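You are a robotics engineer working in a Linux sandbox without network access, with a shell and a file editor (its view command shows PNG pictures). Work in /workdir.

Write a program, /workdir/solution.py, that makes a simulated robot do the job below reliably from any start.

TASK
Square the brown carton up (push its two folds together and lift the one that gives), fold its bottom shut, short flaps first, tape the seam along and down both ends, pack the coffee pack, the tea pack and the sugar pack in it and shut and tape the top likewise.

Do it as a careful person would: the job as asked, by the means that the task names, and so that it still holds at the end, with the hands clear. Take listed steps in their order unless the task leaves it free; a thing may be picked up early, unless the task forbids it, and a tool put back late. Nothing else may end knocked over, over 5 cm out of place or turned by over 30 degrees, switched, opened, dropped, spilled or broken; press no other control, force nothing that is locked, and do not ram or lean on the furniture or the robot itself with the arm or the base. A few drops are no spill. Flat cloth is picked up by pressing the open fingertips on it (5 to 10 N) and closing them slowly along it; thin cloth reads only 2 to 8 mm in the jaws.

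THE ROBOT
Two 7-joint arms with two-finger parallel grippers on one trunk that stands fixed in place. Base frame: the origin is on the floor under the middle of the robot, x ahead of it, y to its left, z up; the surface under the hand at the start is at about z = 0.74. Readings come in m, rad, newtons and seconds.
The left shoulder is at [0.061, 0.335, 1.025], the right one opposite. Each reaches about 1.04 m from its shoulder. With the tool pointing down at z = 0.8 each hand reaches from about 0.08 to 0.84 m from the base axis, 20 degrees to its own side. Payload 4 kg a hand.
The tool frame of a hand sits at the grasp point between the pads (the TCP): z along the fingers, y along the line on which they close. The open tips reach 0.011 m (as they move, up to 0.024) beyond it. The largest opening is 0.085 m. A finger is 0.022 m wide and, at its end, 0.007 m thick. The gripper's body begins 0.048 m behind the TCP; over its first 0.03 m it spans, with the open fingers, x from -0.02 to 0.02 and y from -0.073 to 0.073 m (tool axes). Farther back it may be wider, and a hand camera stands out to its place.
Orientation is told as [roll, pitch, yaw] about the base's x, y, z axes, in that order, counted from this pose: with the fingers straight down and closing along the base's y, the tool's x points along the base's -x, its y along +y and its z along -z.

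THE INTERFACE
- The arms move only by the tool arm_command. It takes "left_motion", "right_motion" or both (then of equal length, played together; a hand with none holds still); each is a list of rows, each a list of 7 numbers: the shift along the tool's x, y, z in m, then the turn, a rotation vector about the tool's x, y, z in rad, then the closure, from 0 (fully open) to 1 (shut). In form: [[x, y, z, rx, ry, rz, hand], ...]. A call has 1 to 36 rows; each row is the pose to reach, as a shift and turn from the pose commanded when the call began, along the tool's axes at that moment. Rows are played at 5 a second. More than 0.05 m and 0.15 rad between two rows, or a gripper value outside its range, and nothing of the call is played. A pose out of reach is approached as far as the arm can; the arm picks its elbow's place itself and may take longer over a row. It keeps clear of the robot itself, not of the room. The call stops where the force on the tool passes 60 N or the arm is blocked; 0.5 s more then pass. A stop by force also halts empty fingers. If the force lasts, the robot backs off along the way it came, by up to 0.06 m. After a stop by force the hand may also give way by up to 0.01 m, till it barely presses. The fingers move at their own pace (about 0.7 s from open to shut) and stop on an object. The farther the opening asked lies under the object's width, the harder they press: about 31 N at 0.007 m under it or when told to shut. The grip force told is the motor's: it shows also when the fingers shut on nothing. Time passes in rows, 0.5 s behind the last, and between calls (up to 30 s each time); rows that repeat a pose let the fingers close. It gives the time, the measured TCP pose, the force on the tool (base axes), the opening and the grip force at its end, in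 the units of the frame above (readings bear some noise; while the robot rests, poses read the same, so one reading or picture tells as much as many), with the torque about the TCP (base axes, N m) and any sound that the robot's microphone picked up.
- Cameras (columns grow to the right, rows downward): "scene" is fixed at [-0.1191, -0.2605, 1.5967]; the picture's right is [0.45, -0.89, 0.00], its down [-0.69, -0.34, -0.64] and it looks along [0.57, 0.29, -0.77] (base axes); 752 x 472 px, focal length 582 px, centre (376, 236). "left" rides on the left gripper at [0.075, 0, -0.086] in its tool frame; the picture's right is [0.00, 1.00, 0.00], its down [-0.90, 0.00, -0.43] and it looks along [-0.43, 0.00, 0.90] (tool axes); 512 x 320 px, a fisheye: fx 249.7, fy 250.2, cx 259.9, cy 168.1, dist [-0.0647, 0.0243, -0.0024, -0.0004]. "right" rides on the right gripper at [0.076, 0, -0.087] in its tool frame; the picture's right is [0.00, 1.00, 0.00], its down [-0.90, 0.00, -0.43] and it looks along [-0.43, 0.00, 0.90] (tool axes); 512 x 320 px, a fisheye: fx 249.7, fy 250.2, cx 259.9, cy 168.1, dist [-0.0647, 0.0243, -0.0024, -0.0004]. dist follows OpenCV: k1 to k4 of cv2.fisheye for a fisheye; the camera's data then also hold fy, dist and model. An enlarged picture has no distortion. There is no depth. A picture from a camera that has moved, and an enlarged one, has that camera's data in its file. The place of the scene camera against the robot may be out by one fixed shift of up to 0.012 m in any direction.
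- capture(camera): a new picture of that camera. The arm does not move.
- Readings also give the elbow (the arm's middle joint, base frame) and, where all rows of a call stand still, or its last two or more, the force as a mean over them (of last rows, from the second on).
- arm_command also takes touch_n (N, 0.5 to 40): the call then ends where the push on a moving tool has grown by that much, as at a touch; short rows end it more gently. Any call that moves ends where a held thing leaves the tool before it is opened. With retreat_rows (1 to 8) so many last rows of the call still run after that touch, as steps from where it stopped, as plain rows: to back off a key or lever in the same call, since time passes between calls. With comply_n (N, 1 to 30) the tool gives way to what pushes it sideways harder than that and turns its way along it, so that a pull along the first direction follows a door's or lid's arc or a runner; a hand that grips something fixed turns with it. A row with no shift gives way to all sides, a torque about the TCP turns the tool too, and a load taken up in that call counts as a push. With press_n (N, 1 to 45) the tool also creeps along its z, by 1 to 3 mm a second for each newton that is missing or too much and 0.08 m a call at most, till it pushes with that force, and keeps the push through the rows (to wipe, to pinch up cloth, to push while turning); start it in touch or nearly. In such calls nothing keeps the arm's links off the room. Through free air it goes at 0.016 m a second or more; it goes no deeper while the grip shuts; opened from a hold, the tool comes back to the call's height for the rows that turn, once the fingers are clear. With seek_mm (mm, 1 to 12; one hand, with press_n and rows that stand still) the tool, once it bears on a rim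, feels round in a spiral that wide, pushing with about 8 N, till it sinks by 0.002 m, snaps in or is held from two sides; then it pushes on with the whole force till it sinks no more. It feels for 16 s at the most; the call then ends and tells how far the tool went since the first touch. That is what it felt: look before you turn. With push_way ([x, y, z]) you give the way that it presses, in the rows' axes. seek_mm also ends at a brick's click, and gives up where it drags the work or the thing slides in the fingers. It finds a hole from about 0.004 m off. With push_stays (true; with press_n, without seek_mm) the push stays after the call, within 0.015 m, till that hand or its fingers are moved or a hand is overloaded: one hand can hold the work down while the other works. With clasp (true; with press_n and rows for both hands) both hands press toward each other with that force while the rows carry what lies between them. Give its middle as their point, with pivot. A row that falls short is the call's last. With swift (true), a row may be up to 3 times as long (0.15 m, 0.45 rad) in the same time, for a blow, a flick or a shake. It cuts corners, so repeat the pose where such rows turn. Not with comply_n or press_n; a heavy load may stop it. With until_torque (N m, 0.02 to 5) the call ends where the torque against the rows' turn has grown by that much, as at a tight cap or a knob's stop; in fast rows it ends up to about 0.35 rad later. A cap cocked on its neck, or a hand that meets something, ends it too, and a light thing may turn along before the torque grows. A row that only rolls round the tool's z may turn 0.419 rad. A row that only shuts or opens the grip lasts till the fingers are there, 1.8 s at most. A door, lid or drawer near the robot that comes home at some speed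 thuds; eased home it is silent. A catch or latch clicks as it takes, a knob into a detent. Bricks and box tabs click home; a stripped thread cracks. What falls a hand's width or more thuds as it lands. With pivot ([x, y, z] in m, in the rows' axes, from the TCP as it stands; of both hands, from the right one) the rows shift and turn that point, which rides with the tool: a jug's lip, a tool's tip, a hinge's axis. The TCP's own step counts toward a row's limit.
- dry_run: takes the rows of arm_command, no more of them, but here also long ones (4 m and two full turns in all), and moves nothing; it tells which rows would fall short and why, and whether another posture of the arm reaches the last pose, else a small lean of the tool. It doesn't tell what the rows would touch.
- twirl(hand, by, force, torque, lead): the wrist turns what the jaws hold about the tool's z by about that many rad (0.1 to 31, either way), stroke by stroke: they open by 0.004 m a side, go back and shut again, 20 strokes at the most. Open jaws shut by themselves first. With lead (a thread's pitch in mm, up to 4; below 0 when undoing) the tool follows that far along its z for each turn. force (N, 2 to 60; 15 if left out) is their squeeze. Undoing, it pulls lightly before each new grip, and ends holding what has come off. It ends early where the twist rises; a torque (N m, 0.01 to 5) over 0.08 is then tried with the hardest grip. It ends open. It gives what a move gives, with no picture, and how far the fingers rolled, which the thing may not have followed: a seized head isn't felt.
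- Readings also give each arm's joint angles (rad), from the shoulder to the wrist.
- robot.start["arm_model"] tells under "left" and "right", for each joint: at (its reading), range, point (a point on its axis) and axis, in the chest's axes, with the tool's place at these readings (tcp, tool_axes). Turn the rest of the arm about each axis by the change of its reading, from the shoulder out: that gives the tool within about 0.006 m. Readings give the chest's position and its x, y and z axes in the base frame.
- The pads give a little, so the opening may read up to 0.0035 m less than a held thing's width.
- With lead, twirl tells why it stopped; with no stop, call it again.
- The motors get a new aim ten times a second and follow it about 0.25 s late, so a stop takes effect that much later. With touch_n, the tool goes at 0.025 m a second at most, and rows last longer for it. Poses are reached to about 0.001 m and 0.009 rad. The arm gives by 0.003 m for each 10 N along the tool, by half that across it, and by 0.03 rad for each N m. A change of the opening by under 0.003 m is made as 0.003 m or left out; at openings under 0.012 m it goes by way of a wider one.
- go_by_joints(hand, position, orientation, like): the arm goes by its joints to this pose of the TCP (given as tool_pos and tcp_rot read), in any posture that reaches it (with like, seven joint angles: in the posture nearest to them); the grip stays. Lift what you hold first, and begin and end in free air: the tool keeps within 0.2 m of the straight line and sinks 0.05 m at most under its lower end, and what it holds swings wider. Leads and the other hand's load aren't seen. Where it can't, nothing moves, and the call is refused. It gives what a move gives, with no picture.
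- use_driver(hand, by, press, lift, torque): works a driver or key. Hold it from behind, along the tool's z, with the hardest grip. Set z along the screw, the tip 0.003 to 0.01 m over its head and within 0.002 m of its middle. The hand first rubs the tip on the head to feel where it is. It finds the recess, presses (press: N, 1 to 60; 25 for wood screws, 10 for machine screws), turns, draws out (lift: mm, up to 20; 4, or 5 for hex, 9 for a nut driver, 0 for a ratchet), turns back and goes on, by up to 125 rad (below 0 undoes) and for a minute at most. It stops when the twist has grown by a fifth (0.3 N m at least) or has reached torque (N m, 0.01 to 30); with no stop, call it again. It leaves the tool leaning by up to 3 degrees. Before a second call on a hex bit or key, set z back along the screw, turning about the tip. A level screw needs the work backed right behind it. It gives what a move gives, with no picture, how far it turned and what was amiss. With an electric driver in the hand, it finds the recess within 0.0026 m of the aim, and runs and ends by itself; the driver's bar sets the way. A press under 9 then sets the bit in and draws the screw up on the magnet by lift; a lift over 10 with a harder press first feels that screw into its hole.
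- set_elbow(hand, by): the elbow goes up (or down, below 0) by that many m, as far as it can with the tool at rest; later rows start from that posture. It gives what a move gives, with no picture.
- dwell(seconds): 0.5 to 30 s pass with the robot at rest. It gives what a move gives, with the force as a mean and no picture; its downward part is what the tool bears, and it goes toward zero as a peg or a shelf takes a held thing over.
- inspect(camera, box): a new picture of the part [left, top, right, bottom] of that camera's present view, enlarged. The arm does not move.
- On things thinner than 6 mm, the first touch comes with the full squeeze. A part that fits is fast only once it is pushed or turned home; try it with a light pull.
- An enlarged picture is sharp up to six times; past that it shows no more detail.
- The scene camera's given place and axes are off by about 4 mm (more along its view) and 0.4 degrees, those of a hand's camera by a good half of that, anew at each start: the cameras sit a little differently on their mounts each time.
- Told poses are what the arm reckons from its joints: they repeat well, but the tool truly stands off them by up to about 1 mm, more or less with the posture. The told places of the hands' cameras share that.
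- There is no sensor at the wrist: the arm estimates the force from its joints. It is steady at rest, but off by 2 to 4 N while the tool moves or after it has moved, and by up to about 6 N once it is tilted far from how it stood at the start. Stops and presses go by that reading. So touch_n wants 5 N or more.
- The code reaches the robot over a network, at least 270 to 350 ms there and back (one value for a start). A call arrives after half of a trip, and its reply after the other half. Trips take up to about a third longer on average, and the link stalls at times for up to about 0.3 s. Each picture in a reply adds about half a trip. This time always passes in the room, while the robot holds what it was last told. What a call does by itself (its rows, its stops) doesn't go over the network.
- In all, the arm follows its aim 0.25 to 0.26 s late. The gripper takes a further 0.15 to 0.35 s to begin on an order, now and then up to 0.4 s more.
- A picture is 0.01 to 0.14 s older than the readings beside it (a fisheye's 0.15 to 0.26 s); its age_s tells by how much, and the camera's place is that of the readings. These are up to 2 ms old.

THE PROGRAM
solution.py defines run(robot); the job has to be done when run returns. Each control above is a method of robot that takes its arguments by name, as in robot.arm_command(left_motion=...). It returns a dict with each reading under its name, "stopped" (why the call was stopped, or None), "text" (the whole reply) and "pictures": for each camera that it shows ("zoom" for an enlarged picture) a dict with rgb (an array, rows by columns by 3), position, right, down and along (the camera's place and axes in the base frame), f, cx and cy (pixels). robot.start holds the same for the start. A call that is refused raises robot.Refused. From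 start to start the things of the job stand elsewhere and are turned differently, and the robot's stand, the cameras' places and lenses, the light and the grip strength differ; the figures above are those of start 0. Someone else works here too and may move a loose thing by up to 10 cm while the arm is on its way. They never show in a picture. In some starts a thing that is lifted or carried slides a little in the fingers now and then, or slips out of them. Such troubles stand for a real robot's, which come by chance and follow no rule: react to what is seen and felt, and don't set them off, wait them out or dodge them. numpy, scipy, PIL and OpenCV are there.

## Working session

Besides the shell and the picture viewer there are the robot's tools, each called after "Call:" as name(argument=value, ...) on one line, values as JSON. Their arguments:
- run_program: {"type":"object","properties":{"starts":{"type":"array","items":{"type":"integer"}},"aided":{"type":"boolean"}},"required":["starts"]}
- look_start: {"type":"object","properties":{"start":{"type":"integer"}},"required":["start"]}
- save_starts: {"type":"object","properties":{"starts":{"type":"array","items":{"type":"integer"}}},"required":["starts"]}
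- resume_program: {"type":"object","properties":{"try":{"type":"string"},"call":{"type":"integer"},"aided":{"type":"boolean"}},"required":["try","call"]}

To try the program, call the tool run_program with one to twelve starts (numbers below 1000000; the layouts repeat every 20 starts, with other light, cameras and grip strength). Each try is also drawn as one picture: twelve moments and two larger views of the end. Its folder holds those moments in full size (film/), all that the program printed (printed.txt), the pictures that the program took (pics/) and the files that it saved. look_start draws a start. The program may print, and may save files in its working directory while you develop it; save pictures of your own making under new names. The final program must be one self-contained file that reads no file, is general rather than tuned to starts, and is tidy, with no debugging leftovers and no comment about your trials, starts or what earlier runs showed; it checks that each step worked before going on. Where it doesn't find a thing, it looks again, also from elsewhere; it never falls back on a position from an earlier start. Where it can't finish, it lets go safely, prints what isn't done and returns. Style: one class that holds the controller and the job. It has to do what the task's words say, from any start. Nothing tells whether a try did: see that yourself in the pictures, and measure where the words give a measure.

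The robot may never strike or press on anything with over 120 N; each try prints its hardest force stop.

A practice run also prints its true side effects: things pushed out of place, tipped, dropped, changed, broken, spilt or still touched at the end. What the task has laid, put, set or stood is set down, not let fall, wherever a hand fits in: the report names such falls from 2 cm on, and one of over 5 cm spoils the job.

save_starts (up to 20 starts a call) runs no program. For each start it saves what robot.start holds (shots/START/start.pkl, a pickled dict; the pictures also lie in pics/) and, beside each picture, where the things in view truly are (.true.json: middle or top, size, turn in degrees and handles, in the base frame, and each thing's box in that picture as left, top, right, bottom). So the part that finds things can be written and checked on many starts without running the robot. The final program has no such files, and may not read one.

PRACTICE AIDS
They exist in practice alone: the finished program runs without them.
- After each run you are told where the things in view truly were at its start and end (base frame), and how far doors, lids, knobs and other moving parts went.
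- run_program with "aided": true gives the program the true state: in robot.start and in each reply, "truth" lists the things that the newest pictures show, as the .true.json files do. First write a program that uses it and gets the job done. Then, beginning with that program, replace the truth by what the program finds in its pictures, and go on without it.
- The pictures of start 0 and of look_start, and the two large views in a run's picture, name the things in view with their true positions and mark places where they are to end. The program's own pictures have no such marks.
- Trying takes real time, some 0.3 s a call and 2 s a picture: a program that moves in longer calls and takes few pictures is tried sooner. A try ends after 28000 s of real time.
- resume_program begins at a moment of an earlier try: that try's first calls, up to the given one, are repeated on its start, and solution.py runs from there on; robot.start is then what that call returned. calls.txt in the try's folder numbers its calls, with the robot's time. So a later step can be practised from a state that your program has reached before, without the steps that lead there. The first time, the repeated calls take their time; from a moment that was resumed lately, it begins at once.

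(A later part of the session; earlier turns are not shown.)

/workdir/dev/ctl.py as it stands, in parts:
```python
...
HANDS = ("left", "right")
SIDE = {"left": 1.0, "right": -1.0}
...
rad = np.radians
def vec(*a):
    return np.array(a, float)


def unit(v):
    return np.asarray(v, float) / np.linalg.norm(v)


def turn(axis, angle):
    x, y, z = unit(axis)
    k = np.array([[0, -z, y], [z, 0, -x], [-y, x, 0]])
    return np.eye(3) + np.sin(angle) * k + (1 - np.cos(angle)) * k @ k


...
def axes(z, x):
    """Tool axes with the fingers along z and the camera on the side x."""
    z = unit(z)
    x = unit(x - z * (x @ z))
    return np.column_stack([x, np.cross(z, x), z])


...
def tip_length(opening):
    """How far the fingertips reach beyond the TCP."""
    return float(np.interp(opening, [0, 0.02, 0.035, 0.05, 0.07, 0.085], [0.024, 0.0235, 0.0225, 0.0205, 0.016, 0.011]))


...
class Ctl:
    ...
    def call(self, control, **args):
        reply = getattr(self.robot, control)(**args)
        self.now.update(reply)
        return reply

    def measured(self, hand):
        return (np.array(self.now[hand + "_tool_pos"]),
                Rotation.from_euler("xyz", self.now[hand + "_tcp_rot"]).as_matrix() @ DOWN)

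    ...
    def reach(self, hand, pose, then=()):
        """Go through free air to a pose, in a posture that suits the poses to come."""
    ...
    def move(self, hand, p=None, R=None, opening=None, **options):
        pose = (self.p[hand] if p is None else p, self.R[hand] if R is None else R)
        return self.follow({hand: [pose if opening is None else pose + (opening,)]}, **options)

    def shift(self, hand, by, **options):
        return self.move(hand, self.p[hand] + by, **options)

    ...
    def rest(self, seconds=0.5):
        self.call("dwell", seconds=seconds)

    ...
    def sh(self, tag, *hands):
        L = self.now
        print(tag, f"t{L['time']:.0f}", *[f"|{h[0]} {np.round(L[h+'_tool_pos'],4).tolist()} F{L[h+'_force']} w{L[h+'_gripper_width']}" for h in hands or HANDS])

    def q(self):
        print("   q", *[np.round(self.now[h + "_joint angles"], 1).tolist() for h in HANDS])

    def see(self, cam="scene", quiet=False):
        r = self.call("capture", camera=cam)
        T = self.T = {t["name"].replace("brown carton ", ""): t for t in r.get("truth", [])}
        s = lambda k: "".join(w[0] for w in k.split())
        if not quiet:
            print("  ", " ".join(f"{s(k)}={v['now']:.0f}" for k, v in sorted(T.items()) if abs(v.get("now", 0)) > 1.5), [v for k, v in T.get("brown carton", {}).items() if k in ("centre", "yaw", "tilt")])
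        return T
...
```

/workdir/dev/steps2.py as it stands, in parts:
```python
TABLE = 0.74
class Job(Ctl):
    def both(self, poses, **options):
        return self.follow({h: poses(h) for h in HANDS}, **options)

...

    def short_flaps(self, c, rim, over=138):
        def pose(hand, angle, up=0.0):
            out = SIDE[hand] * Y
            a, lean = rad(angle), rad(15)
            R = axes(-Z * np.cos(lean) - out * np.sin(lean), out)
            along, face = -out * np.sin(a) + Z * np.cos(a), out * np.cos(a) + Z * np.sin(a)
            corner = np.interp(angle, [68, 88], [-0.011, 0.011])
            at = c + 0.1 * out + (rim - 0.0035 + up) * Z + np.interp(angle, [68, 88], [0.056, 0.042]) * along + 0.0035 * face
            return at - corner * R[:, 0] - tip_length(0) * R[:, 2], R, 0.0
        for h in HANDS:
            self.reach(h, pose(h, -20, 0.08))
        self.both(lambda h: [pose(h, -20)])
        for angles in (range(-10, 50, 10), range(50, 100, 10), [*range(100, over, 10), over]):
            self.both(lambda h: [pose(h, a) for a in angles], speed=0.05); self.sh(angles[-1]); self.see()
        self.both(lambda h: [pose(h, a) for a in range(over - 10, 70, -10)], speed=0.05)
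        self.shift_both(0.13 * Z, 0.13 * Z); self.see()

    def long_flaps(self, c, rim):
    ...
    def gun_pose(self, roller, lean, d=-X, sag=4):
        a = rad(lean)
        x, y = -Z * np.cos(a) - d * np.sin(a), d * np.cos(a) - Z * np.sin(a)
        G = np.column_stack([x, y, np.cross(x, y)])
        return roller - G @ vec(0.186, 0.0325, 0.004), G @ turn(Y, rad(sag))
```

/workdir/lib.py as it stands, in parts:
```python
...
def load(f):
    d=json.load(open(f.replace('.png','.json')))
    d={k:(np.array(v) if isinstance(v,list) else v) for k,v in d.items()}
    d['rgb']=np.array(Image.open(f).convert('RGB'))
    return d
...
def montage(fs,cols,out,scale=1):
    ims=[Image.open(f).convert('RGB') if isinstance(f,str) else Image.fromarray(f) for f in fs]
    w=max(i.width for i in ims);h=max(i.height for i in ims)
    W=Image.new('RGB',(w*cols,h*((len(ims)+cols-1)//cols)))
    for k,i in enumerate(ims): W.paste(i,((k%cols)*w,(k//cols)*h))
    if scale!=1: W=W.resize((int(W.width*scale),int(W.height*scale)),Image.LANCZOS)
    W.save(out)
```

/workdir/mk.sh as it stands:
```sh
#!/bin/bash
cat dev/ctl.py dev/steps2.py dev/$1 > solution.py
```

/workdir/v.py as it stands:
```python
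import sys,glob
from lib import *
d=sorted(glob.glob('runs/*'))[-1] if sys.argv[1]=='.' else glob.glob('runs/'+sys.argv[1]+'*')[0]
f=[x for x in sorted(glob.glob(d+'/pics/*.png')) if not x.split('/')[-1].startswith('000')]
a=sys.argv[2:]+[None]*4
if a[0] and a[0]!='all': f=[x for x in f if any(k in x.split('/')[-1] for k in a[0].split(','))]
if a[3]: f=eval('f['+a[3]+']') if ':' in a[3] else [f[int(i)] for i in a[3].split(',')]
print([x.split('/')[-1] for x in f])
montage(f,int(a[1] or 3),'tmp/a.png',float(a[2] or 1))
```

Call:
resume_program(try="022_start5", call=191, aided=true)

```text
start 5: the program ran to its end; ended at 443 s after 23 calls; force stops 0; side effects: tape gun is still touched; picture: runs/024_start5/film.png
truly, at the start (base frame, m): brown carton middle [0.446, -0.056, 0.742], turned -76.0 degrees; coffee pack middle [0.324, 0.219, 0.76], turned 125.0 degrees; brown carton inside top [0.403, -0.067, 0.813], turned -76.0 degrees; tea pack middle [0.453, 0.131, 0.759], turned -40.0 degrees; sugar pack middle [0.668, 0.156, 0.756], turned 117.0 degrees; brown carton back wall middle [0.48, -0.191, 0.751], turned to 178.0 degrees (shut 90.0, open 0.0); brown carton back top flap middle [0.564, -0.17, 0.751], turned to 0.0 degrees (shut 90.0, open 0.0); brown carton back bottom flap middle [0.396, -0.212, 0.751], turned to 0.0 degrees (shut 90.0, open 0.0); brown carton front top flap middle [0.53, -0.035, 0.742], turned to 0.0 degrees (shut 90.0, open 0.0); carton leaflet middle [0.766, -0.149, 0.873], turned -92.0 degrees; brown carton left wall middle [0.438, -0.026, 0.748], turned to 2.0 degrees (shut 90.0, open 0.0); red tape gun middle [0.457, -0.407, 0.769], turned 0.0 degrees; brown carton left top flap middle [0.518,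 -0.006, 0.748], turned to 0.0 degrees (shut 90.0, open 0.0); brown carton front bottom flap middle [0.362, -0.077, 0.742], turned to 0.0 degrees (shut 90.0, open 0.0); brown carton left bottom flap middle [0.359, -0.047, 0.748], turned to 0.0 degrees (shut 90.0, open 0.0); serving board middle [0.48, 0.465, 0.748], turned -90.0 degrees
truly, at the end (base frame, m): brown carton middle [0.418, 0.086, 0.861], turned 180.0 degrees; coffee pack middle [0.324, 0.219, 0.76], turned 125.0 degrees; brown carton inside top [0.418, 0.015, 0.906], turned 180.0 degrees; tea pack middle [0.76, 0.201, 0.759], turned 0.0 degrees; sugar pack middle [0.668, 0.156, 0.756], turned 117.0 degrees; red tape gun middle [0.57, 0.017, 1.032], turned 178.0 degrees; brown carton front bottom flap middle [0.418, 0.051, 0.912], turned to 90.5 degrees (shut 90.0, open 0.0); brown carton left bottom flap middle [0.481, 0.016, 0.905], turned to 95.1 degrees (shut 90.0, open 0.0); brown carton back bottom flap middle [0.412, -0.021, 0.912], turned to 90.3 degrees (shut 90.0, open 0.0); brown carton left wall middle [0.517, 0.014, 0.861], turned to 87.4 degrees (shut 90.0, open 0.0); brown carton right bottom flap middle [0.349, 0.013, 0.907], turned to 91.6 degrees (shut 90.0, open 0.0); brown carton back wall middle [0.412, -0.057, 0.861], turned to 92.6 degrees (shut 90.0, open 0.0); brown carton right wall middle [0.313, 0.015, 0.861], turned to 87.4 degrees (shut 90.0, open 0.0); brown carton right top flap middle [0.313, 0.015, 0.779], turned to -0.0 degrees (shut 90.0, open 0.0); carton leaflet middle [0.766, -0.149, 0.873], turned -92.0 degrees
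truly, parts that move: brown carton back wall turns from 90 (shut) to 0 (open) degrees: 178 at the start, 92.6 to 178 on the way, 92.6 at the end; brown carton back top flap turns from 90 (shut) to 0 (open) degrees: 0 at the start, 0 to 0 on the way, 0 at the end; brown carton back bottom flap turns from 90 (shut) to 0 (open) degrees: 0 at the start, 0 to 90.4 on the way, 90.3 at the end; brown carton front top flap turns from 90 (shut) to 0 (open) degrees: 0 at the start, 0 to 0 on the way, 0 at the end; brown carton left wall turns from 90 (shut) to 0 (open) degrees: 2 at the start, 2 to 87.4 on the way, 87.4 at the end; brown carton left top flap turns from 90 (shut) to 0 (open) degrees: 0 at the start, 0 to 0 on the way, 0 at the end; brown carton front bottom flap turns from 90 (shut) to 0 (open) degrees: 0 at the start, 0 to 90.9 on the way, 90.5 at the end; brown carton left bottom flap turns from 90 (shut) to 0 (open) degrees: 0 at the start, 0 to 109.2 on the way, 95.1 at the end
reach left [ 0.1  0.5  0.   1.9 -1.   1.  -1. ] 0.1 
on [-0.0, -0.0, 0.1] [1.1, 0.5, -0.6] 0.0221
lift [0.0, 0.2, 0.1] [3.5, 0.4, -5.8] 0.0221
draw [-0.1, 0.5, 0.1] [3.6, 0.9, -3.8] 0.0221
   bbf=90 bw=93 fbf=90 lbf=92 lw=87 rbf=92 rw=87 [[0.452, 0.089, 0.861], 180.0, 90]
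down [0.4, 0.4, 0.5] [0.9, -0.3, -1.9] 0.0221
-36 [-0.3, 0.4, 0.3] [2.4, 2.6, -3.3] 0.0221
-42 [0.2, 1.1, 4.1] [0.3, 1.7, 2.3] 0.0221
-48 [1.9, 0.7, 13.4] [4.8, 1.1, 15.4] 0.0221
-54 [5.4, 1.1, 23.5] [11.8, 0.3, 30.2] 0.0224
-60 [2.3, 1.0, 9.3] [5.6, 1.7, 11.8] 0.0269
off [0.5, 0.5, 0.8] [2.2, 2.5, -5.4] 0.0221
```

```bash
cd /workdir && python3 v.py . zoom 3 0.6; python3 -c "
from PIL import Image; print(Image.open('tmp/a.png').size)"
```

```text
['239_zoom.png', '245_zoom.png', '248_zoom.png', '250_zoom.png', '253_zoom.png', '257_zoom.png', '261_zoom.png', '263_zoom.png']
(1353, 921)
```

View /workdir/tmp/a.png

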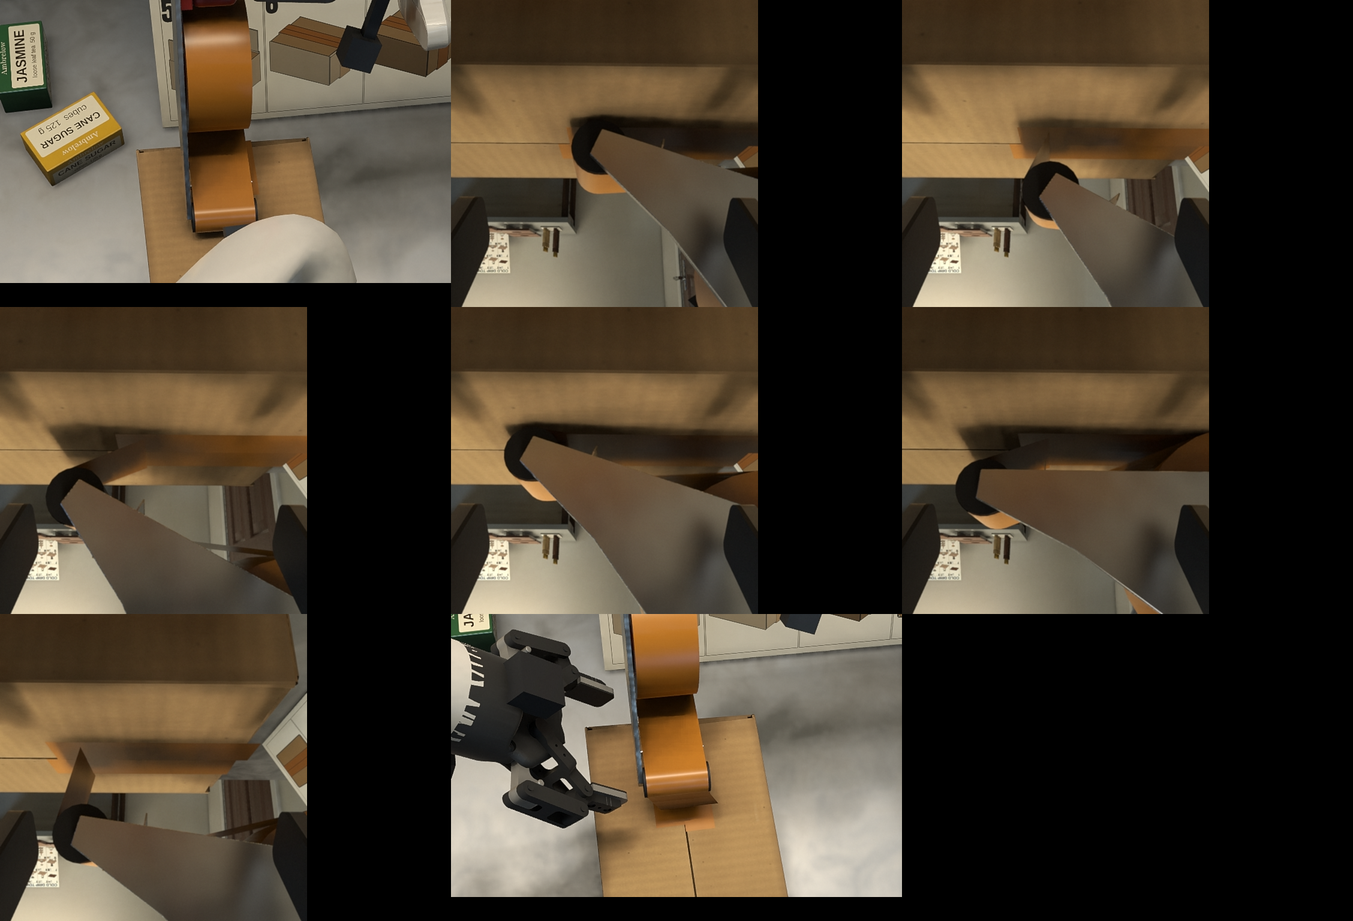

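```bash
cd /workdir
ls runs/022_start5 runs/020_start5; cat runs/022_start5/printed.txt | cut -c1-200; for r in 020 022; do f=runs/${r}_start5/solution.py; [ -f $f ] && sed -n '/^def run/,$p' $f; done
```

```text
runs/020_start5:
calls.txt
film
film.png
pics
printed.txt
solution.py

runs/022_start5:
calls.txt
film
film.png
pics
printed.txt
solution.py
free [-0.4, 0.4, -0.2] [2.8, 2.0, -3.8] 0.18 0.0221 L [1.3, 2.0, 14.3]
on [1.1, -0.8, 0.9] [6.9, 2.5, -4.7] -0.46 0.0221 L [1.1, 2.0, 14.2]
-0.035 [1.1, -0.9, 0.3] [5.0, 0.3, -6.9] -0.24 0.0221 L [1.0, 2.0, 14.3]
-0.02 [1.3, -0.8, 0.2] [4.4, 0.2, -6.2] -0.4 0.0221 L [1.0, 2.0, 14.2]
-0.005 [1.0, -0.7, -0.1] [5.3, 1.0, -6.5] -0.33 0.0221 L [0.9, 2.0, 14.2]
c1 [-0.5, -0.3, 0.5] [4.8, 1.3, -3.6] -0.17 0.0221 L [1.0, 2.0, 14.2]
c2 [-0.5, -0.1, 0.9] [3.2, 1.1, -3.3] 0.38 0.0221 L [1.2, 1.9, 14.0]
   ! heard: rip
0.092 [-0.4, 0.1, 1.7] [2.8, 1.3, 2.6] 0.3 0.0221 L [1.4, 1.8, 14.0]
   ! heard: rip
0.082 [0.1, 0.1, 1.6] [4.0, 1.0, 2.3] 0.33 0.0221 L [1.4, 1.7, 13.9]
0.072 [-0.7, 0.4, 1.7] [2.8, -0.5, 1.9] 0.28 0.0221 L [1.4, 1.8, 13.9]
   ! heard: rip
('lean', -10) [-0.7, -0.3, 0.7] [0.3, 1.0, -1.9] 0.32 0.0221 L [1.3, 1.7, 14.0]
   ! heard: rip
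('lean', -20) [-0.9, -0.1, 0.7] [1.3, -0.8, 0.1] 0.62 0.0221 L [1.3, 1.6, 13.9]
('lean', -30) [-1.1, -0.1, 0.2] [2.0, 0.5, 0.2] 0.41 0.0221 L [1.2, 1.6, 13.9]
0.06 [-0.5, 0.1, 0.4] [2.3, 1.7, -1.3] 0.54 0.0221 L [1.2, 1.6, 14.0]
0.05 [-0.5, 0.3, 0.3] [2.9, 0.7, -3.0] 0.49 0.0221 L [1.2, 1.7, 14.0]
0.04 [-0.7, -0.1, 0.5] [4.0, -0.4, -1.8] 0.33 0.0221 L [1.1, 1.6, 13.9]
0.03 [-0.7, -0.3, 0.3] [2.9, 0.7, -3.5] 0.43 0.0221 L [1.2, 1.6, 13.9]
def run(robot):
    j=Job(robot)
    c=vec(0.4505,0.017,0); top=TABLE+0.1765
    j.rest(6)
    j.shift_both(vec(0,0.02,0.05),vec(0,-0.02,0.05),speed=0.05); j.shift_both(vec(0,0.03,0.05),vec(0,-0.15,0.05)); j.see()
    lean=rad(25); R=axes(-Z*np.cos(lean)+X*np.sin(lean),-X)
    hold=lambda x,z:(c+x*X+(top+z)*Z-0.011*R[:,0]-tip_length(0.06)*R[:,2],R,0.06)
    j.reach('left',hold(-0.05,0.09)); j.move('left',*hold(-0.05,0.004),speed=0.05); j.sh('hold','left'); j.see()
    j.move('left',*hold(-0.05,-0.003),speed=0.05); j.sh('hold','left'); j.see()
    j.move('left',*hold(-0.05,-0.007),speed=0.05); j.sh('hold','left'); j.see()
    G=vec(0.364+0.052,-0.425,0.773); Rg=axes(-Z,X)
    start=lambda gap,z:j.gun_pose(c+(0.1035+0.012+gap)*X+(top+z)*Z,0)
    j.reach('right',(G+0.15*Z,Rg,0.05),[(G,Rg),start(0.03,-0.05)])
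    j.move('right',G,speed=0.1); j.move('right',opening=0); j.sh('grip','right')
    j.move('right',G+0.25*Z,speed=0.1)
    p,R=start(0.03,0.0)
    j.move('right',p-0.25*Y,R); j.q(); j.move('right',p); j.move('right',*start(0.02,-0.05),speed=0.1); j.sh('ready'); j.q()
    j.zoom('scene',c+top*Z+0.1*X,0.15)
def run(robot):
    j=Job(robot)
    c=vec(0.4505,0.017,0); top=TABLE+0.1755
    j.shift('left',-0.005*Z)
    g=lambda x,z,lean=0:j.gun_pose(c+x*X+(top+z)*Z,lean)
    def st(tag):
        j.rest(0.5); L=j.now; p,R=j.measured('right')
        print(tag,np.round((p-j.p['right'])*1000,1).tolist(),L['right_force'],L['right_ft_torque'][1],L['right_gripper_width'],'L',L['left_force'])
    j.move('right',*g(0.125,-0.05),speed=0.02); st('free')
    j.move('right',*g(0.111,-0.05),speed=0.02); st('on')
    for z in (-0.035,-0.02,-0.005):
        j.move('right',*g(0.111,z),speed=0.02); st(z)
    j.move('right',*g(0.108,0.006),speed=0.02); st('c1')
    j.move('right',*g(0.102,0.011),speed=0.02); st('c2')
    for x in (0.092,0.082,0.072):
        j.move('right',*g(x,0.011),speed=0.02); st(x)
    for lean in (-10,-20,-30):
        j.move('right',*g(0.072,0.011,lean),speed=0.04); st(('lean',lean))
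    for x in (0.06,0.05,0.04,0.03):
        j.move('right',*g(x,0.011,-30),speed=0.02); st(x)
    j.zoom('scene',c+top*Z+0.1*X,0.12)
```

```bash
cd /workdir && cat > dev/r.py <<'E'
def run(robot):
    j=Job(robot)
    c=vec(0.4505,0.017,0); top=TABLE+0.1755
    g=lambda x,z,lean=0:j.gun_pose(c+x*X+(top+z)*Z,lean)
    def st(tag):
        L=j.now; p,R=j.measured('right')
        print(tag,np.round((p-j.p['right'])*1000,1).tolist(),L['right_force'],L['right_gripper_width'])
    j.shift('left',vec(-0.02,0,0.06)); j.shift('left',vec(-0.0,0.2,0.02))
    P=c+top*Z-0.115*X-0.02*Z; eye=P+vec(-0.04,0.2,0.08); al=unit(P-eye); R=axes(al,-Z)@turn(Y,rad(25.5))
    j.reach('left',(eye-R@vec(0.075,0,-0.086),R,0.085))
    look=lambda: j.call('inspect',camera='left',box=[160,70,360,270])
    j.move('right',*g(0.0,0.0105,-20),speed=0.03); st('on')
    j.move('right',*g(-0.095,0.0105,-10),speed=0.03); st('edge'); j.see()
    j.move('right',*g(-0.18,0.0105,-10),speed=0.03); st('out'); look(); j.see(); j.q()
    for a in (15,30,40,50,60):
        j.move('right',*g(-0.1035-0.08*np.cos(rad(a))-0.012*np.sin(rad(a)),-0.08*np.sin(rad(a))+0.012*np.cos(rad(a)),-10),speed=0.03); st(a)
        if a>20: look()
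    j.see(); j.q()
    j.move('right',*g(-0.19,0.05,-10),speed=0.03); st('off'); look()
E
./mk.sh r.py
```

```text
(no output)
```

Call:
resume_program(try="022_start5", call=191, aided=true)

```text
start 5: the program ran to its end; ended at 445 s after 22 calls; force stops 0; side effects: tape gun is still touched; picture: runs/025_start5/film.png
truly, at the start (base frame, m): brown carton middle [0.446, -0.056, 0.742], turned -76.0 degrees; coffee pack middle [0.324, 0.219, 0.76], turned 125.0 degrees; brown carton inside top [0.403, -0.067, 0.813], turned -76.0 degrees; tea pack middle [0.453, 0.131, 0.759], turned -40.0 degrees; sugar pack middle [0.668, 0.156, 0.756], turned 117.0 degrees; brown carton back wall middle [0.48, -0.191, 0.751], turned to 178.0 degrees (shut 90.0, open 0.0); brown carton back top flap middle [0.564, -0.17, 0.751], turned to 0.0 degrees (shut 90.0, open 0.0); brown carton back bottom flap middle [0.396, -0.212, 0.751], turned to 0.0 degrees (shut 90.0, open 0.0); brown carton front top flap middle [0.53, -0.035, 0.742], turned to 0.0 degrees (shut 90.0, open 0.0); carton leaflet middle [0.766, -0.149, 0.873], turned -92.0 degrees; brown carton left wall middle [0.438, -0.026, 0.748], turned to 2.0 degrees (shut 90.0, open 0.0); red tape gun middle [0.457, -0.407, 0.769], turned 0.0 degrees; brown carton left top flap middle [0.518, -0.006, 0.748], turned to 0.0 degrees (shut 90.0, open 0.0); brown carton front bottom flap middle [0.362, -0.077, 0.742], turned to 0.0 degrees (shut 90.0, open 0.0); brown carton left bottom flap middle [0.359, -0.047, 0.748], turned to 0.0 degrees (shut 90.0, open 0.0); serving board middle [0.48, 0.465, 0.748], turned -90.0 degrees
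truly, at the end (base frame, m): brown carton middle [0.453, 0.087, 0.861], turned 180.0 degrees; coffee pack middle [0.324, 0.219, 0.76], turned 125.0 degrees; brown carton inside top [0.452, 0.015, 0.906], turned 180.0 degrees; tea pack middle [0.76, 0.201, 0.759], turned 0.0 degrees; sugar pack middle [0.668, 0.156, 0.756], turned 117.0 degrees; red tape gun middle [0.334, 0.014, 1.099], turned -163.0 degrees; brown carton right bottom flap middle [0.383, 0.014, 0.906], turned to 94.3 degrees (shut 90.0, open 0.0); brown carton right wall middle [0.347, 0.016, 0.861], turned to 87.3 degrees (shut 90.0, open 0.0); brown carton front bottom flap middle [0.453, 0.051, 0.912], turned to 90.4 degrees (shut 90.0, open 0.0); brown carton back bottom flap middle [0.446, -0.021, 0.912], turned to 90.5 degrees (shut 90.0, open 0.0); brown carton right top flap middle [0.347, 0.016, 0.779], turned to -0.0 degrees (shut 90.0, open 0.0); brown carton left bottom flap middle [0.516, 0.016, 0.907], turned to 91.8 degrees (shut 90.0, open 0.0); brown carton back wall middle [0.446, -0.056, 0.861], turned to 92.7 degrees (shut 90.0, open 0.0); brown carton left wall middle [0.551, 0.014, 0.861], turned to 87.3 degrees (shut 90.0, open 0.0); serving board middle [0.48, 0.465, 0.748], turned -90.0 degrees
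truly, parts that move: brown carton back wall turns from 90 (shut) to 0 (open) degrees: 178 at the start, 92.7 to 178 on the way, 92.7 at the end; brown carton back top flap turns from 90 (shut) to 0 (open) degrees: 0 at the start, 0 to 0 on the way, 0 at the end; brown carton back bottom flap turns from 90 (shut) to 0 (open) degrees: 0 at the start, 0 to 90.5 on the way, 90.5 at the end; brown carton front top flap turns from 90 (shut) to 0 (open) degrees: 0 at the start, -4.3 to 0 on the way, -0.9 at the end; brown carton left wall turns from 90 (shut) to 0 (open) degrees: 2 at the start, 2 to 87.3 on the way, 87.3 at the end; brown carton left top flap turns from 90 (shut) to 0 (open) degrees: 0 at the start, 0 to 0 on the way, 0 at the end; brown carton front bottom flap turns from 90 (shut) to 0 (open) degrees: 0 at the start, 0 to 90.5 on the way, 90.4 at the end; brown carton left bottom flap turns from 90 (shut) to 0 (open) degrees: 0 at the start, 0 to 91.9 on the way, 91.8 at the end
reach left [ 0.   0.1 -0.1  2.4 -1.2  0.8 -0.9] 0.89 
   ! heard: rip, rip
on [0.0, -0.1, 0.0] [3.3, 0.2, -2.0] 0.0221
   ! heard: rip, rip, rip
edge [-0.1, 0.6, 0.4] [3.1, -0.5, 0.5] 0.0221
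   bbf=90 bw=93 fbf=90 lbf=92 lw=87 rbf=92 rw=87 [[0.453, 0.089, 0.861], 180.0, 90]
out [-0.0, 0.5, 0.9] [2.2, 0.4, -4.6] 0.0221
   bbf=90 bw=93 fbf=90 lbf=92 lw=87 rbf=92 rw=87 [[0.453, 0.089, 0.861], 180.0, 90]
   q [0.1, 0.1, 0.0, 2.4, -1.2, 0.8, -0.9] [-0.2, 0.4, -0.4, 2.3, -1.6, 1.3, -0.6]
15 [0.3, 0.5, 0.3] [0.8, 1.5, -4.2] 0.0221
30 [0.2, 0.9, 0.5] [3.0, 1.1, -3.8] 0.0221
40 [-3.2, 2.3, 6.4] [-1.1, 1.3, 9.5] 0.0221
50 [-7.7, 4.0, 14.5] [-5.8, 1.8, 29.8] 0.0228
60 [-8.0, 4.3, 21.8] [-4.5, 1.1, 39.0] 0.0245
   bbf=90 bw=93 fbf=90 ftf=-4 lbf=92 lw=87 rbf=94 rw=87 [[0.453, 0.083, 0.861], 180.0, 90]
   q [0.1, 0.1, 0.0, 2.4, -1.2, 0.8, -0.9] [-0.2, 0.7, -0.4, 2.3, -1.6, 1.3, -0.4]
   ! heard: snap
off [0.1, 0.4, 1.0] [2.0, 1.2, -4.3] 0.0221
```

```bash
cd /workdir && python3 v.py . zoom 3 0.75 1:
```

```text
['249_zoom.png', '253_zoom.png', '255_zoom.png', '257_zoom.png', '259_zoom.png', '262_zoom.png']
```

View /workdir/tmp/a.png

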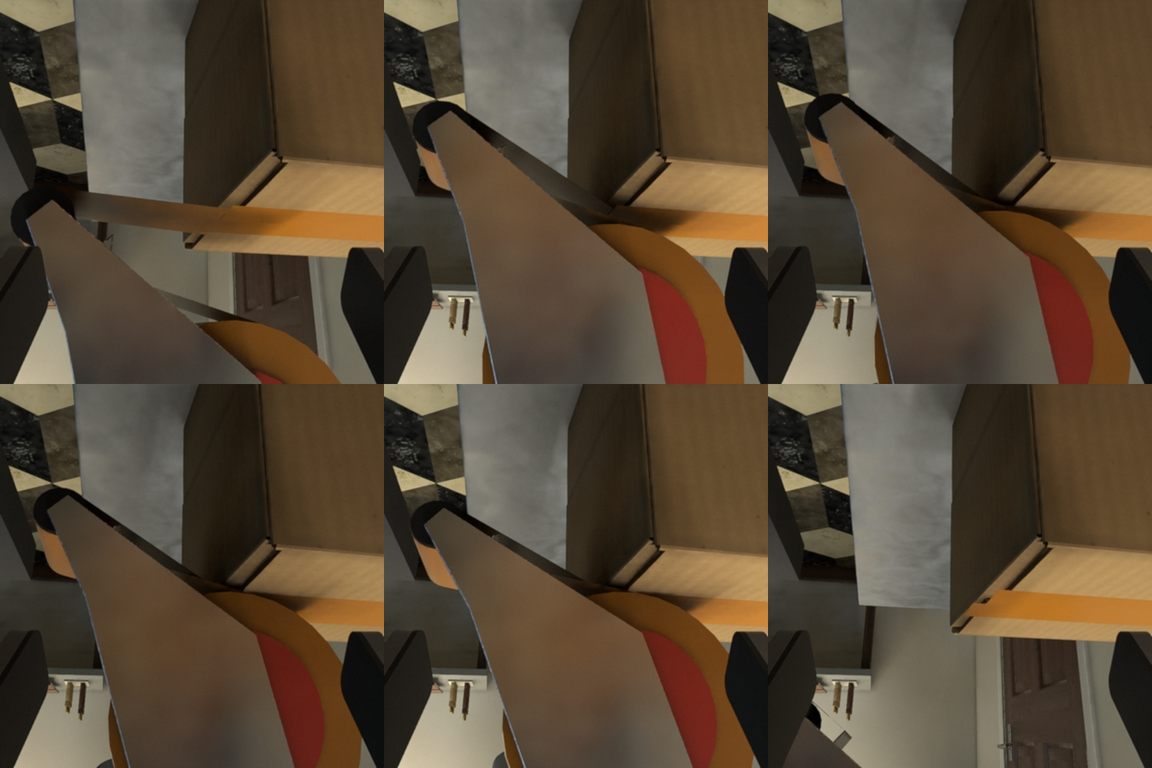

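```bash
cd /workdir
cat > tmp/t4.py <<'E'
import json,glob,numpy as np
for n in range(20):
    T={}
    for f in sorted(glob.glob(f'shots/{n}/pics/*.true.json')):
        d=json.load(open(f))
        for t in (d if isinstance(d,list) else d['things']): T[t['name']]=t
    def s(k,off=0,key='centre'):
        if k not in T: return '      --       '
        t=T[k]; c=t[key] if key=='centre' else t[key][0]
        return '%.2f %5.2f %4d'%(c[0]+off,c[1],t['yaw'])
    c=T['brown carton']; a=np.radians(c['yaw']); c['centre']=[c['centre'][0]+0.07*np.cos(a),c['centre'][1]+0.07*np.sin(a)]; c['yaw']+=90
    print('%2d'%n,'L',s('carton leaflet',-0.096),'|C',s('brown carton'),'|G',s('red tape gun',key='handles'),'|',s('coffee pack'),'|',s('tea pack'),'|',s('sugar pack'),'|B',s('serving board'),[k for k in T if not any(w in k for w in ('carton','pack','gun','board','setting'))])
E
python3 tmp/t4.py
```

```text
 0 L 0.61 -0.10  -94 |C 0.34 -0.07   -6 |G       --        | 0.53  0.17 -167 | 0.36  0.20 -129 | 0.53  0.27  118 |B 0.43  0.52  -90 []
 1 L 0.65 -0.11  -98 |C 0.41 -0.20   21 |G 0.44 -0.50    3 | 0.38  0.07   88 | 0.36  0.18 -127 | 0.50  0.08  101 |B 0.48  0.41  -90 []
 2 L       --        |C 0.60 -0.08    4 |G 0.44 -0.36    3 | 0.44  0.18   91 | 0.70  0.23  -75 | 0.56  0.23 -179 |B 0.58  0.52  -90 []
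 3 L 0.73 -0.23  -91 |C 0.49 -0.32    8 |G 0.43 -0.60    1 | 0.44  0.13 -164 | 0.61 -0.09  145 | 0.47 -0.06  156 |B 0.53  0.36  -90 []
 4 L       --        |C 0.45 -0.23  -23 |G 0.41 -0.55   16 | 0.40  0.05   16 | 0.35  0.19   96 | 0.51  0.11  -91 |B       --        []
 5 L 0.67 -0.15  -92 |C 0.46 -0.12   14 |G 0.36 -0.42    0 | 0.32  0.22  125 | 0.45  0.13  -40 | 0.67  0.16  117 |B 0.48  0.47  -90 []Traceback (most recent call last):
  File "/workdir/tmp/t4.py", line 11, in <module>
    c=T['brown carton']; a=np.radians(c['yaw']); c['centre']=[c['centre'][0]+0.07*np.cos(a),c['centre'][1]+0.07*np.sin(a)]; c['yaw']+=90
      ~^^^^^^^^^^^^^^^^
KeyError: 'brown carton'
```

```bash
cd /workdir && ls shots/6/pics; head -c 1500 tmp/layouts.txt; echo; wc tmp/layouts.txt; sed -i "s/    c=T\['brown carton'\]; a=/    c=T.get('brown carton') or {'yaw':0,'centre':[0,0]}; a=/" tmp/t4.py; python3 tmp/t4.py | tail -14
```

```text
000_left.json
000_left.png
000_left.true.json
000_right.json
000_right.png
000_right.true.json
000_scene.json
000_scene.png
000_scene.true.json
START 0 [0.5893, 0.5035, 0.9842] [0.4511, -0.087, 1.071] [0.0001, 0.0001, 1.0247] [-0.1191 -0.2605  1.5967]
    brown carton [0.347, 0.003, 0.742] [0.2, 0.101, 0.004] -96.0 [0.74, 0.743]
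    coffee pack [0.525, 0.168, 0.76] [0.09, 0.052, 0.04] -167.0 [0.74, 0.78]
    brown carton inside [0.303, 0.008, 0.813] [0.188, 0.128] -96.0 None
    tea pack [0.363, 0.199, 0.759] [0.085, 0.05, 0.038] -129.0 [0.74, 0.778]
    sugar pack [0.533, 0.271, 0.756] [0.088, 0.054, 0.032] 118.0 [0.74, 0.772]
    setting leaflet [0.734, 0.63, 0.873] [0.42, 0.193, 0.265] -90.0 [0.74, 1.005]
    serving board [0.43, 0.515, 0.748] [0.236, 0.33, 0.016] -90.0 [0.74, 0.756]
    carton leaflet [0.706, -0.095, 0.873] [0.42, 0.193, 0.265] -94.0 [0.74, 1.005]
START 1 [0.53, 0.1188, 1.0181] [0.4457, -0.3101, 1.0755] [-0.0001, 0.0002, 1.0248] [0.0858 0.2835 1.5658]
    brown carton [0.387, -0.133, 0.742] [0.2, 0.101, 0.004] -69.0 [0.74, 0.743]
    coffee pack [0.378, 0.068, 0.76] [0.09, 0.052, 0.04] 88.0 [0.74, 0.78]
    brown carton inside [0.346, -0.149, 0.813] [0.188, 0.128] -69.0 None
    tea pack [0.363, 0.184, 0.759] [0.085, 0.05, 0.038] -127.0 [0.74, 0.778]
    sugar pack [0.497, 0.082, 0.756] [0.088, 0.054, 0.032] 101.0 [0.74, 0.772]
    carton leaflet [0.745, -0.108, 0.873] [0.42, 0.193, 0.265] -98.0 [0.74, 1.005]
    red tape gun [0.53, -0.482, 0.769] [0.307, 0.125, 0.058] 3.0 [0.74, 0.798]
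    serving board [0.48, 0.415, 0.748] [0.236, 0.33, 0.016] -90.0 [0.74, 0.756]
START 2 [0.4774, 0.2592, 1.0136
  157  1791 12833 tmp/layouts.txt
 6 L 0.74 -0.18  -90 |C       --        |G       --        | 0.49  0.11    6 | 0.49  0.20  -88 | 0.66  0.05  102 |B       --        []
 7 L       --        |C 0.53 -0.18   36 |G 0.59 -0.55    9 | 0.43  0.09 -125 | 0.61  0.07  173 | 0.65  0.20   62 |B       --        []
 8 L       --        |C 0.56 -0.14    9 |G       --        | 0.41  0.09   87 | 0.47  0.20 -149 | 0.68  0.10  -84 |B       --        []
 9 L 0.73 -0.10  -92 |C 0.48 -0.09   36 |G       --        | 0.52  0.15  -46 | 0.65  0.25  115 | 0.64  0.12   24 |B 0.53  0.47  -90 []
10 L       --        |C 0.41 -0.18    3 |G       --        | 0.40  0.17   95 | 0.56  0.08  105 | 0.68  0.17  131 |B 0.53  0.41  -90 []
11 L 0.80 -0.24  -96 |C       --        |G 0.51 -0.54   10 | 0.48  0.04  -29 | 0.64  0.10  -83 | 0.74  0.05   76 |B 0.63  0.36  -90 []
12 L 0.69 -0.14  -90 |C 0.53 -0.13  -13 |G 0.43 -0.45   25 | 0.37  0.11    2 | 0.36  0.23  166 | 0.53  0.14  -40 |B 0.48  0.47  -90 []
13 L       --        |C 0.51 -0.17  -20 |G       --        | 0.44  0.06 -172 | 0.49  0.19   65 | 0.68  0.15 -170 |B 0.53  0.41  -90 []
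14 L 0.67 -0.08  -84 |C 0.49 -0.16   -3 |G 0.54 -0.48    5 | 0.39  0.13   52 | 0.46  0.24   15 | 0.65  0.22 -135 |B 0.53  0.47  -90 []
15 L 0.66 -0.38  -89 |C 0.43 -0.22  -10 |G 0.38 -0.62   12 | 0.37  0.01  171 | 0.56  0.07  -80 | 0.35  0.10   10 |B 0.48  0.32  -90 []
16 L       --        |C 0.48 -0.17  -10 |G       --        | 0.34  0.18   42 | 0.45  0.08   96 | 0.55  0.09 -145 |B       --        []
17 L       --        |C 0.54 -0.14   -1 |G       --        | 0.39  0.18  109 | 0.51  0.19  -45 | 0.73  0.13   21 |B       --        []
18 L 0.60 -0.28  -91 |C 0.45 -0.21    3 |G 0.33 -0.52   -9 | 0.28  0.10   50 | 0.39  0.07  136 | 0.58  0.07  178 |B 0.43  0.36  -90 []
19 L       --        |C 0.47 -0.07    9 |G 0.46 -0.39    5 | 0.40  0.17  105 | 0.64  0.20  -14 | 0.67 -0.03  -90 |B 0.53  0.47  -90 []
```

```bash
cd /workdir && ./t -c "
from lib import *
montage([f'shots/{n}/pics/000_scene.png' for n in range(20)],4,'tmp/a.png',0.5)"
```

```text
(no output)
```

View /workdir/tmp/a.png

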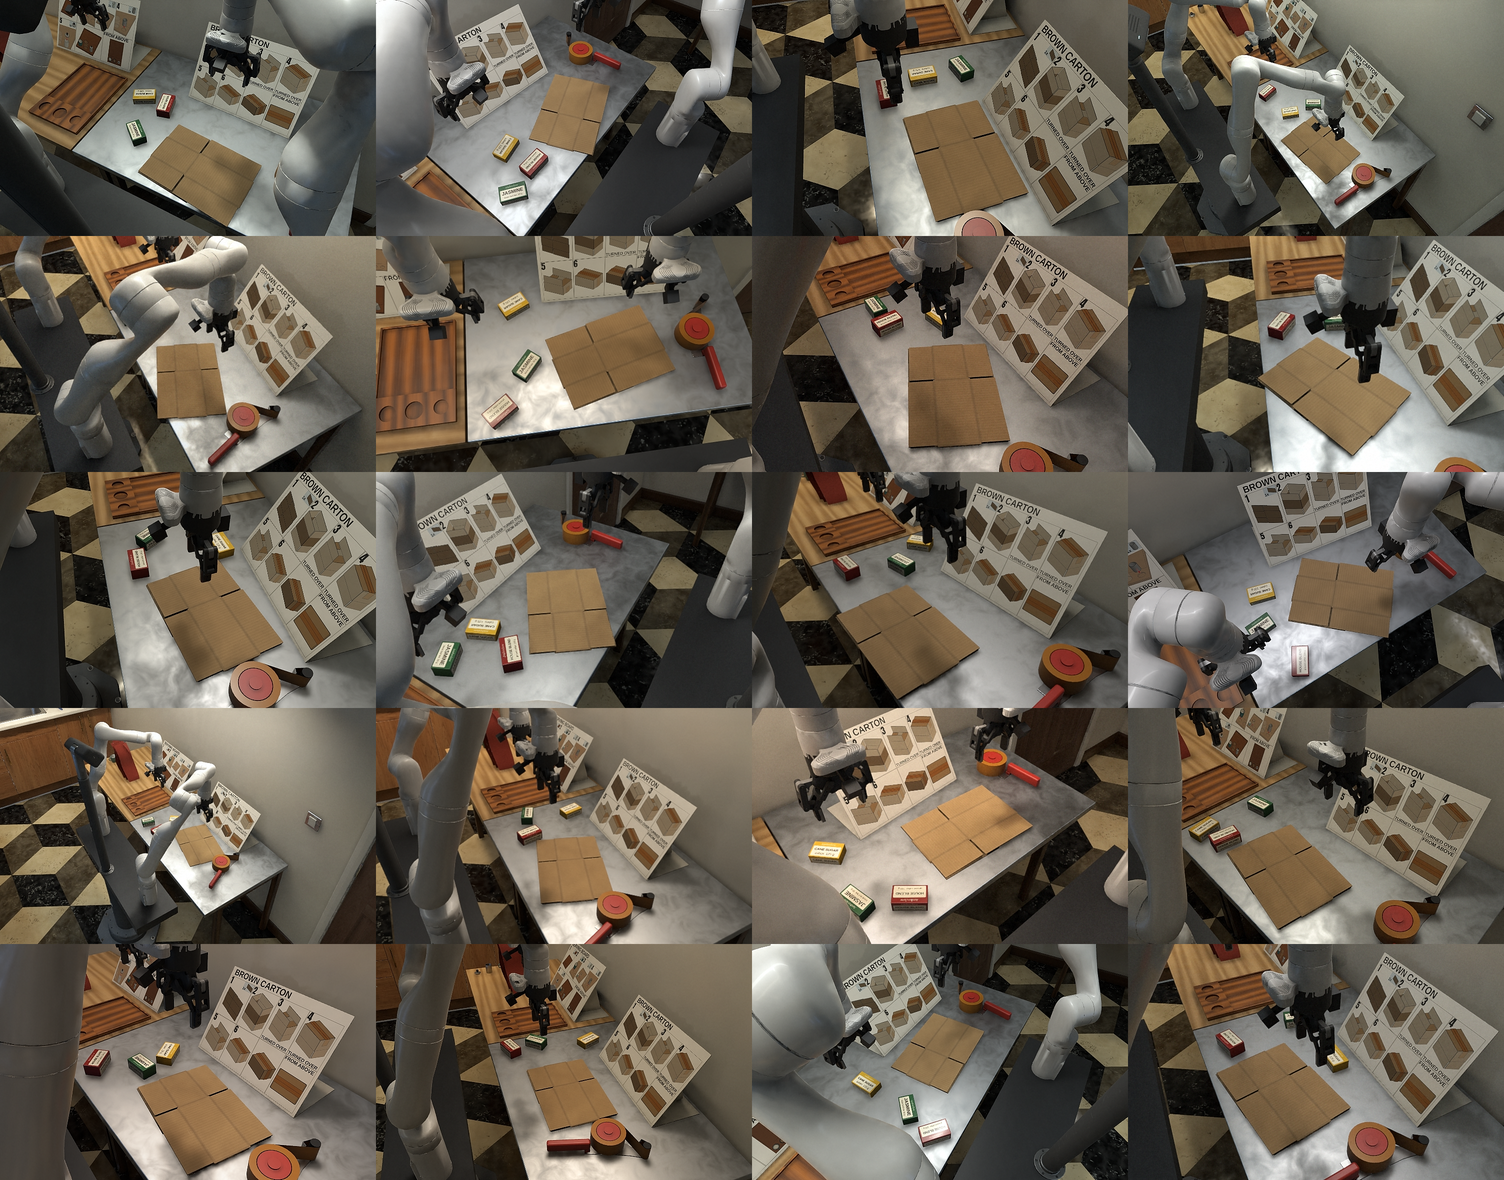

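```bash
cd /workdir && python3 - <<'E'
s=open('dev/steps2.py').read()
s+='''
    def quarter_turn(self, c, half, top):
        def pose(hand, angle, gap, up=0.0):
            out, lean = SIDE[hand] * turn(Z, rad(angle)) @ Y, rad(8)
            R = axes(-Z * np.cos(lean) - out * np.sin(lean), -out)
            edge = c + (half + gap) * out + (top - 0.035 + up) * Z
            return edge - 0.011 * R[:, 0] - tip_length(0.06) * R[:, 2], R, 0.06
        arc = lambda h: [pose(h, a, -0.004) for a in range(0, 91, 10)]
        for h in HANDS:
            self.reach(h, pose(h, 0, 0.025, 0.16), arc(h))
        self.both(lambda h: [pose(h, 0, 0.025)])
        self.both(lambda h: [pose(h, 0, -0.004)], speed=0.04); self.sh("clasp")
        self.both(arc, spin=0.4); self.sh("turned"); self.q()
        self.both(lambda h: [pose(h, 90, 0.012)], speed=0.04)
        self.both(lambda h: [pose(h, 90, 0.012, 0.16)])
        self.both(lambda h: [pose(h, a, 0.04, 0.16) for a in (60, 30, 0)]); self.see()
'''
s=s.replace('''    def short_flaps(self, c, rim, over=138):''','''    def short_flaps(self, c, rim, over=138, holds=(8,)):''')
s=s.replace('''        for angles in (range(-10, 50, 10), range(50, 100, 10), [*range(100, over, 10), over]):
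            self.both(lambda h: [pose(h, a) for a in angles], speed=0.05); self.sh(angles[-1]); self.see()
        self.both(lambda h: [pose(h, a) for a in range(over - 10, 70, -10)], speed=0.05)
''','''        self.both(lambda h: [pose(h, a) for a in range(-10, 50, 10)], speed=0.05)
        for hold in holds:
            self.both(lambda h: [pose(h, a) for a in [*range(50, over, 10), over]], speed=0.05); self.sh(over); self.see()
            for k in range(0, hold, 30): self.rest(min(30, hold - k))
            self.both(lambda h: [pose(h, a) for a in range(over - 10, 30, -10)], speed=0.05); print("held", hold); self.see()
''')
open('dev/steps2.py','w').write(s)
E
cat > dev/r.py <<'E'
def run(robot):
    j=Job(robot)
    T=j.see(); c=vec(0.4535,0.017,0); rim=TABLE+0.173
    j.short_flaps(c,rim,110,(2,10,30,90))
    j.quarter_turn(c,0.1018,rim)
    j.long_flaps(c,rim)
E
./mk.sh r.py; tail -3 runs/016_start5/calls.txt
```

```text
83 189.5 s arm_command
84 190.7 s arm_command
85 191.0 s capture
```

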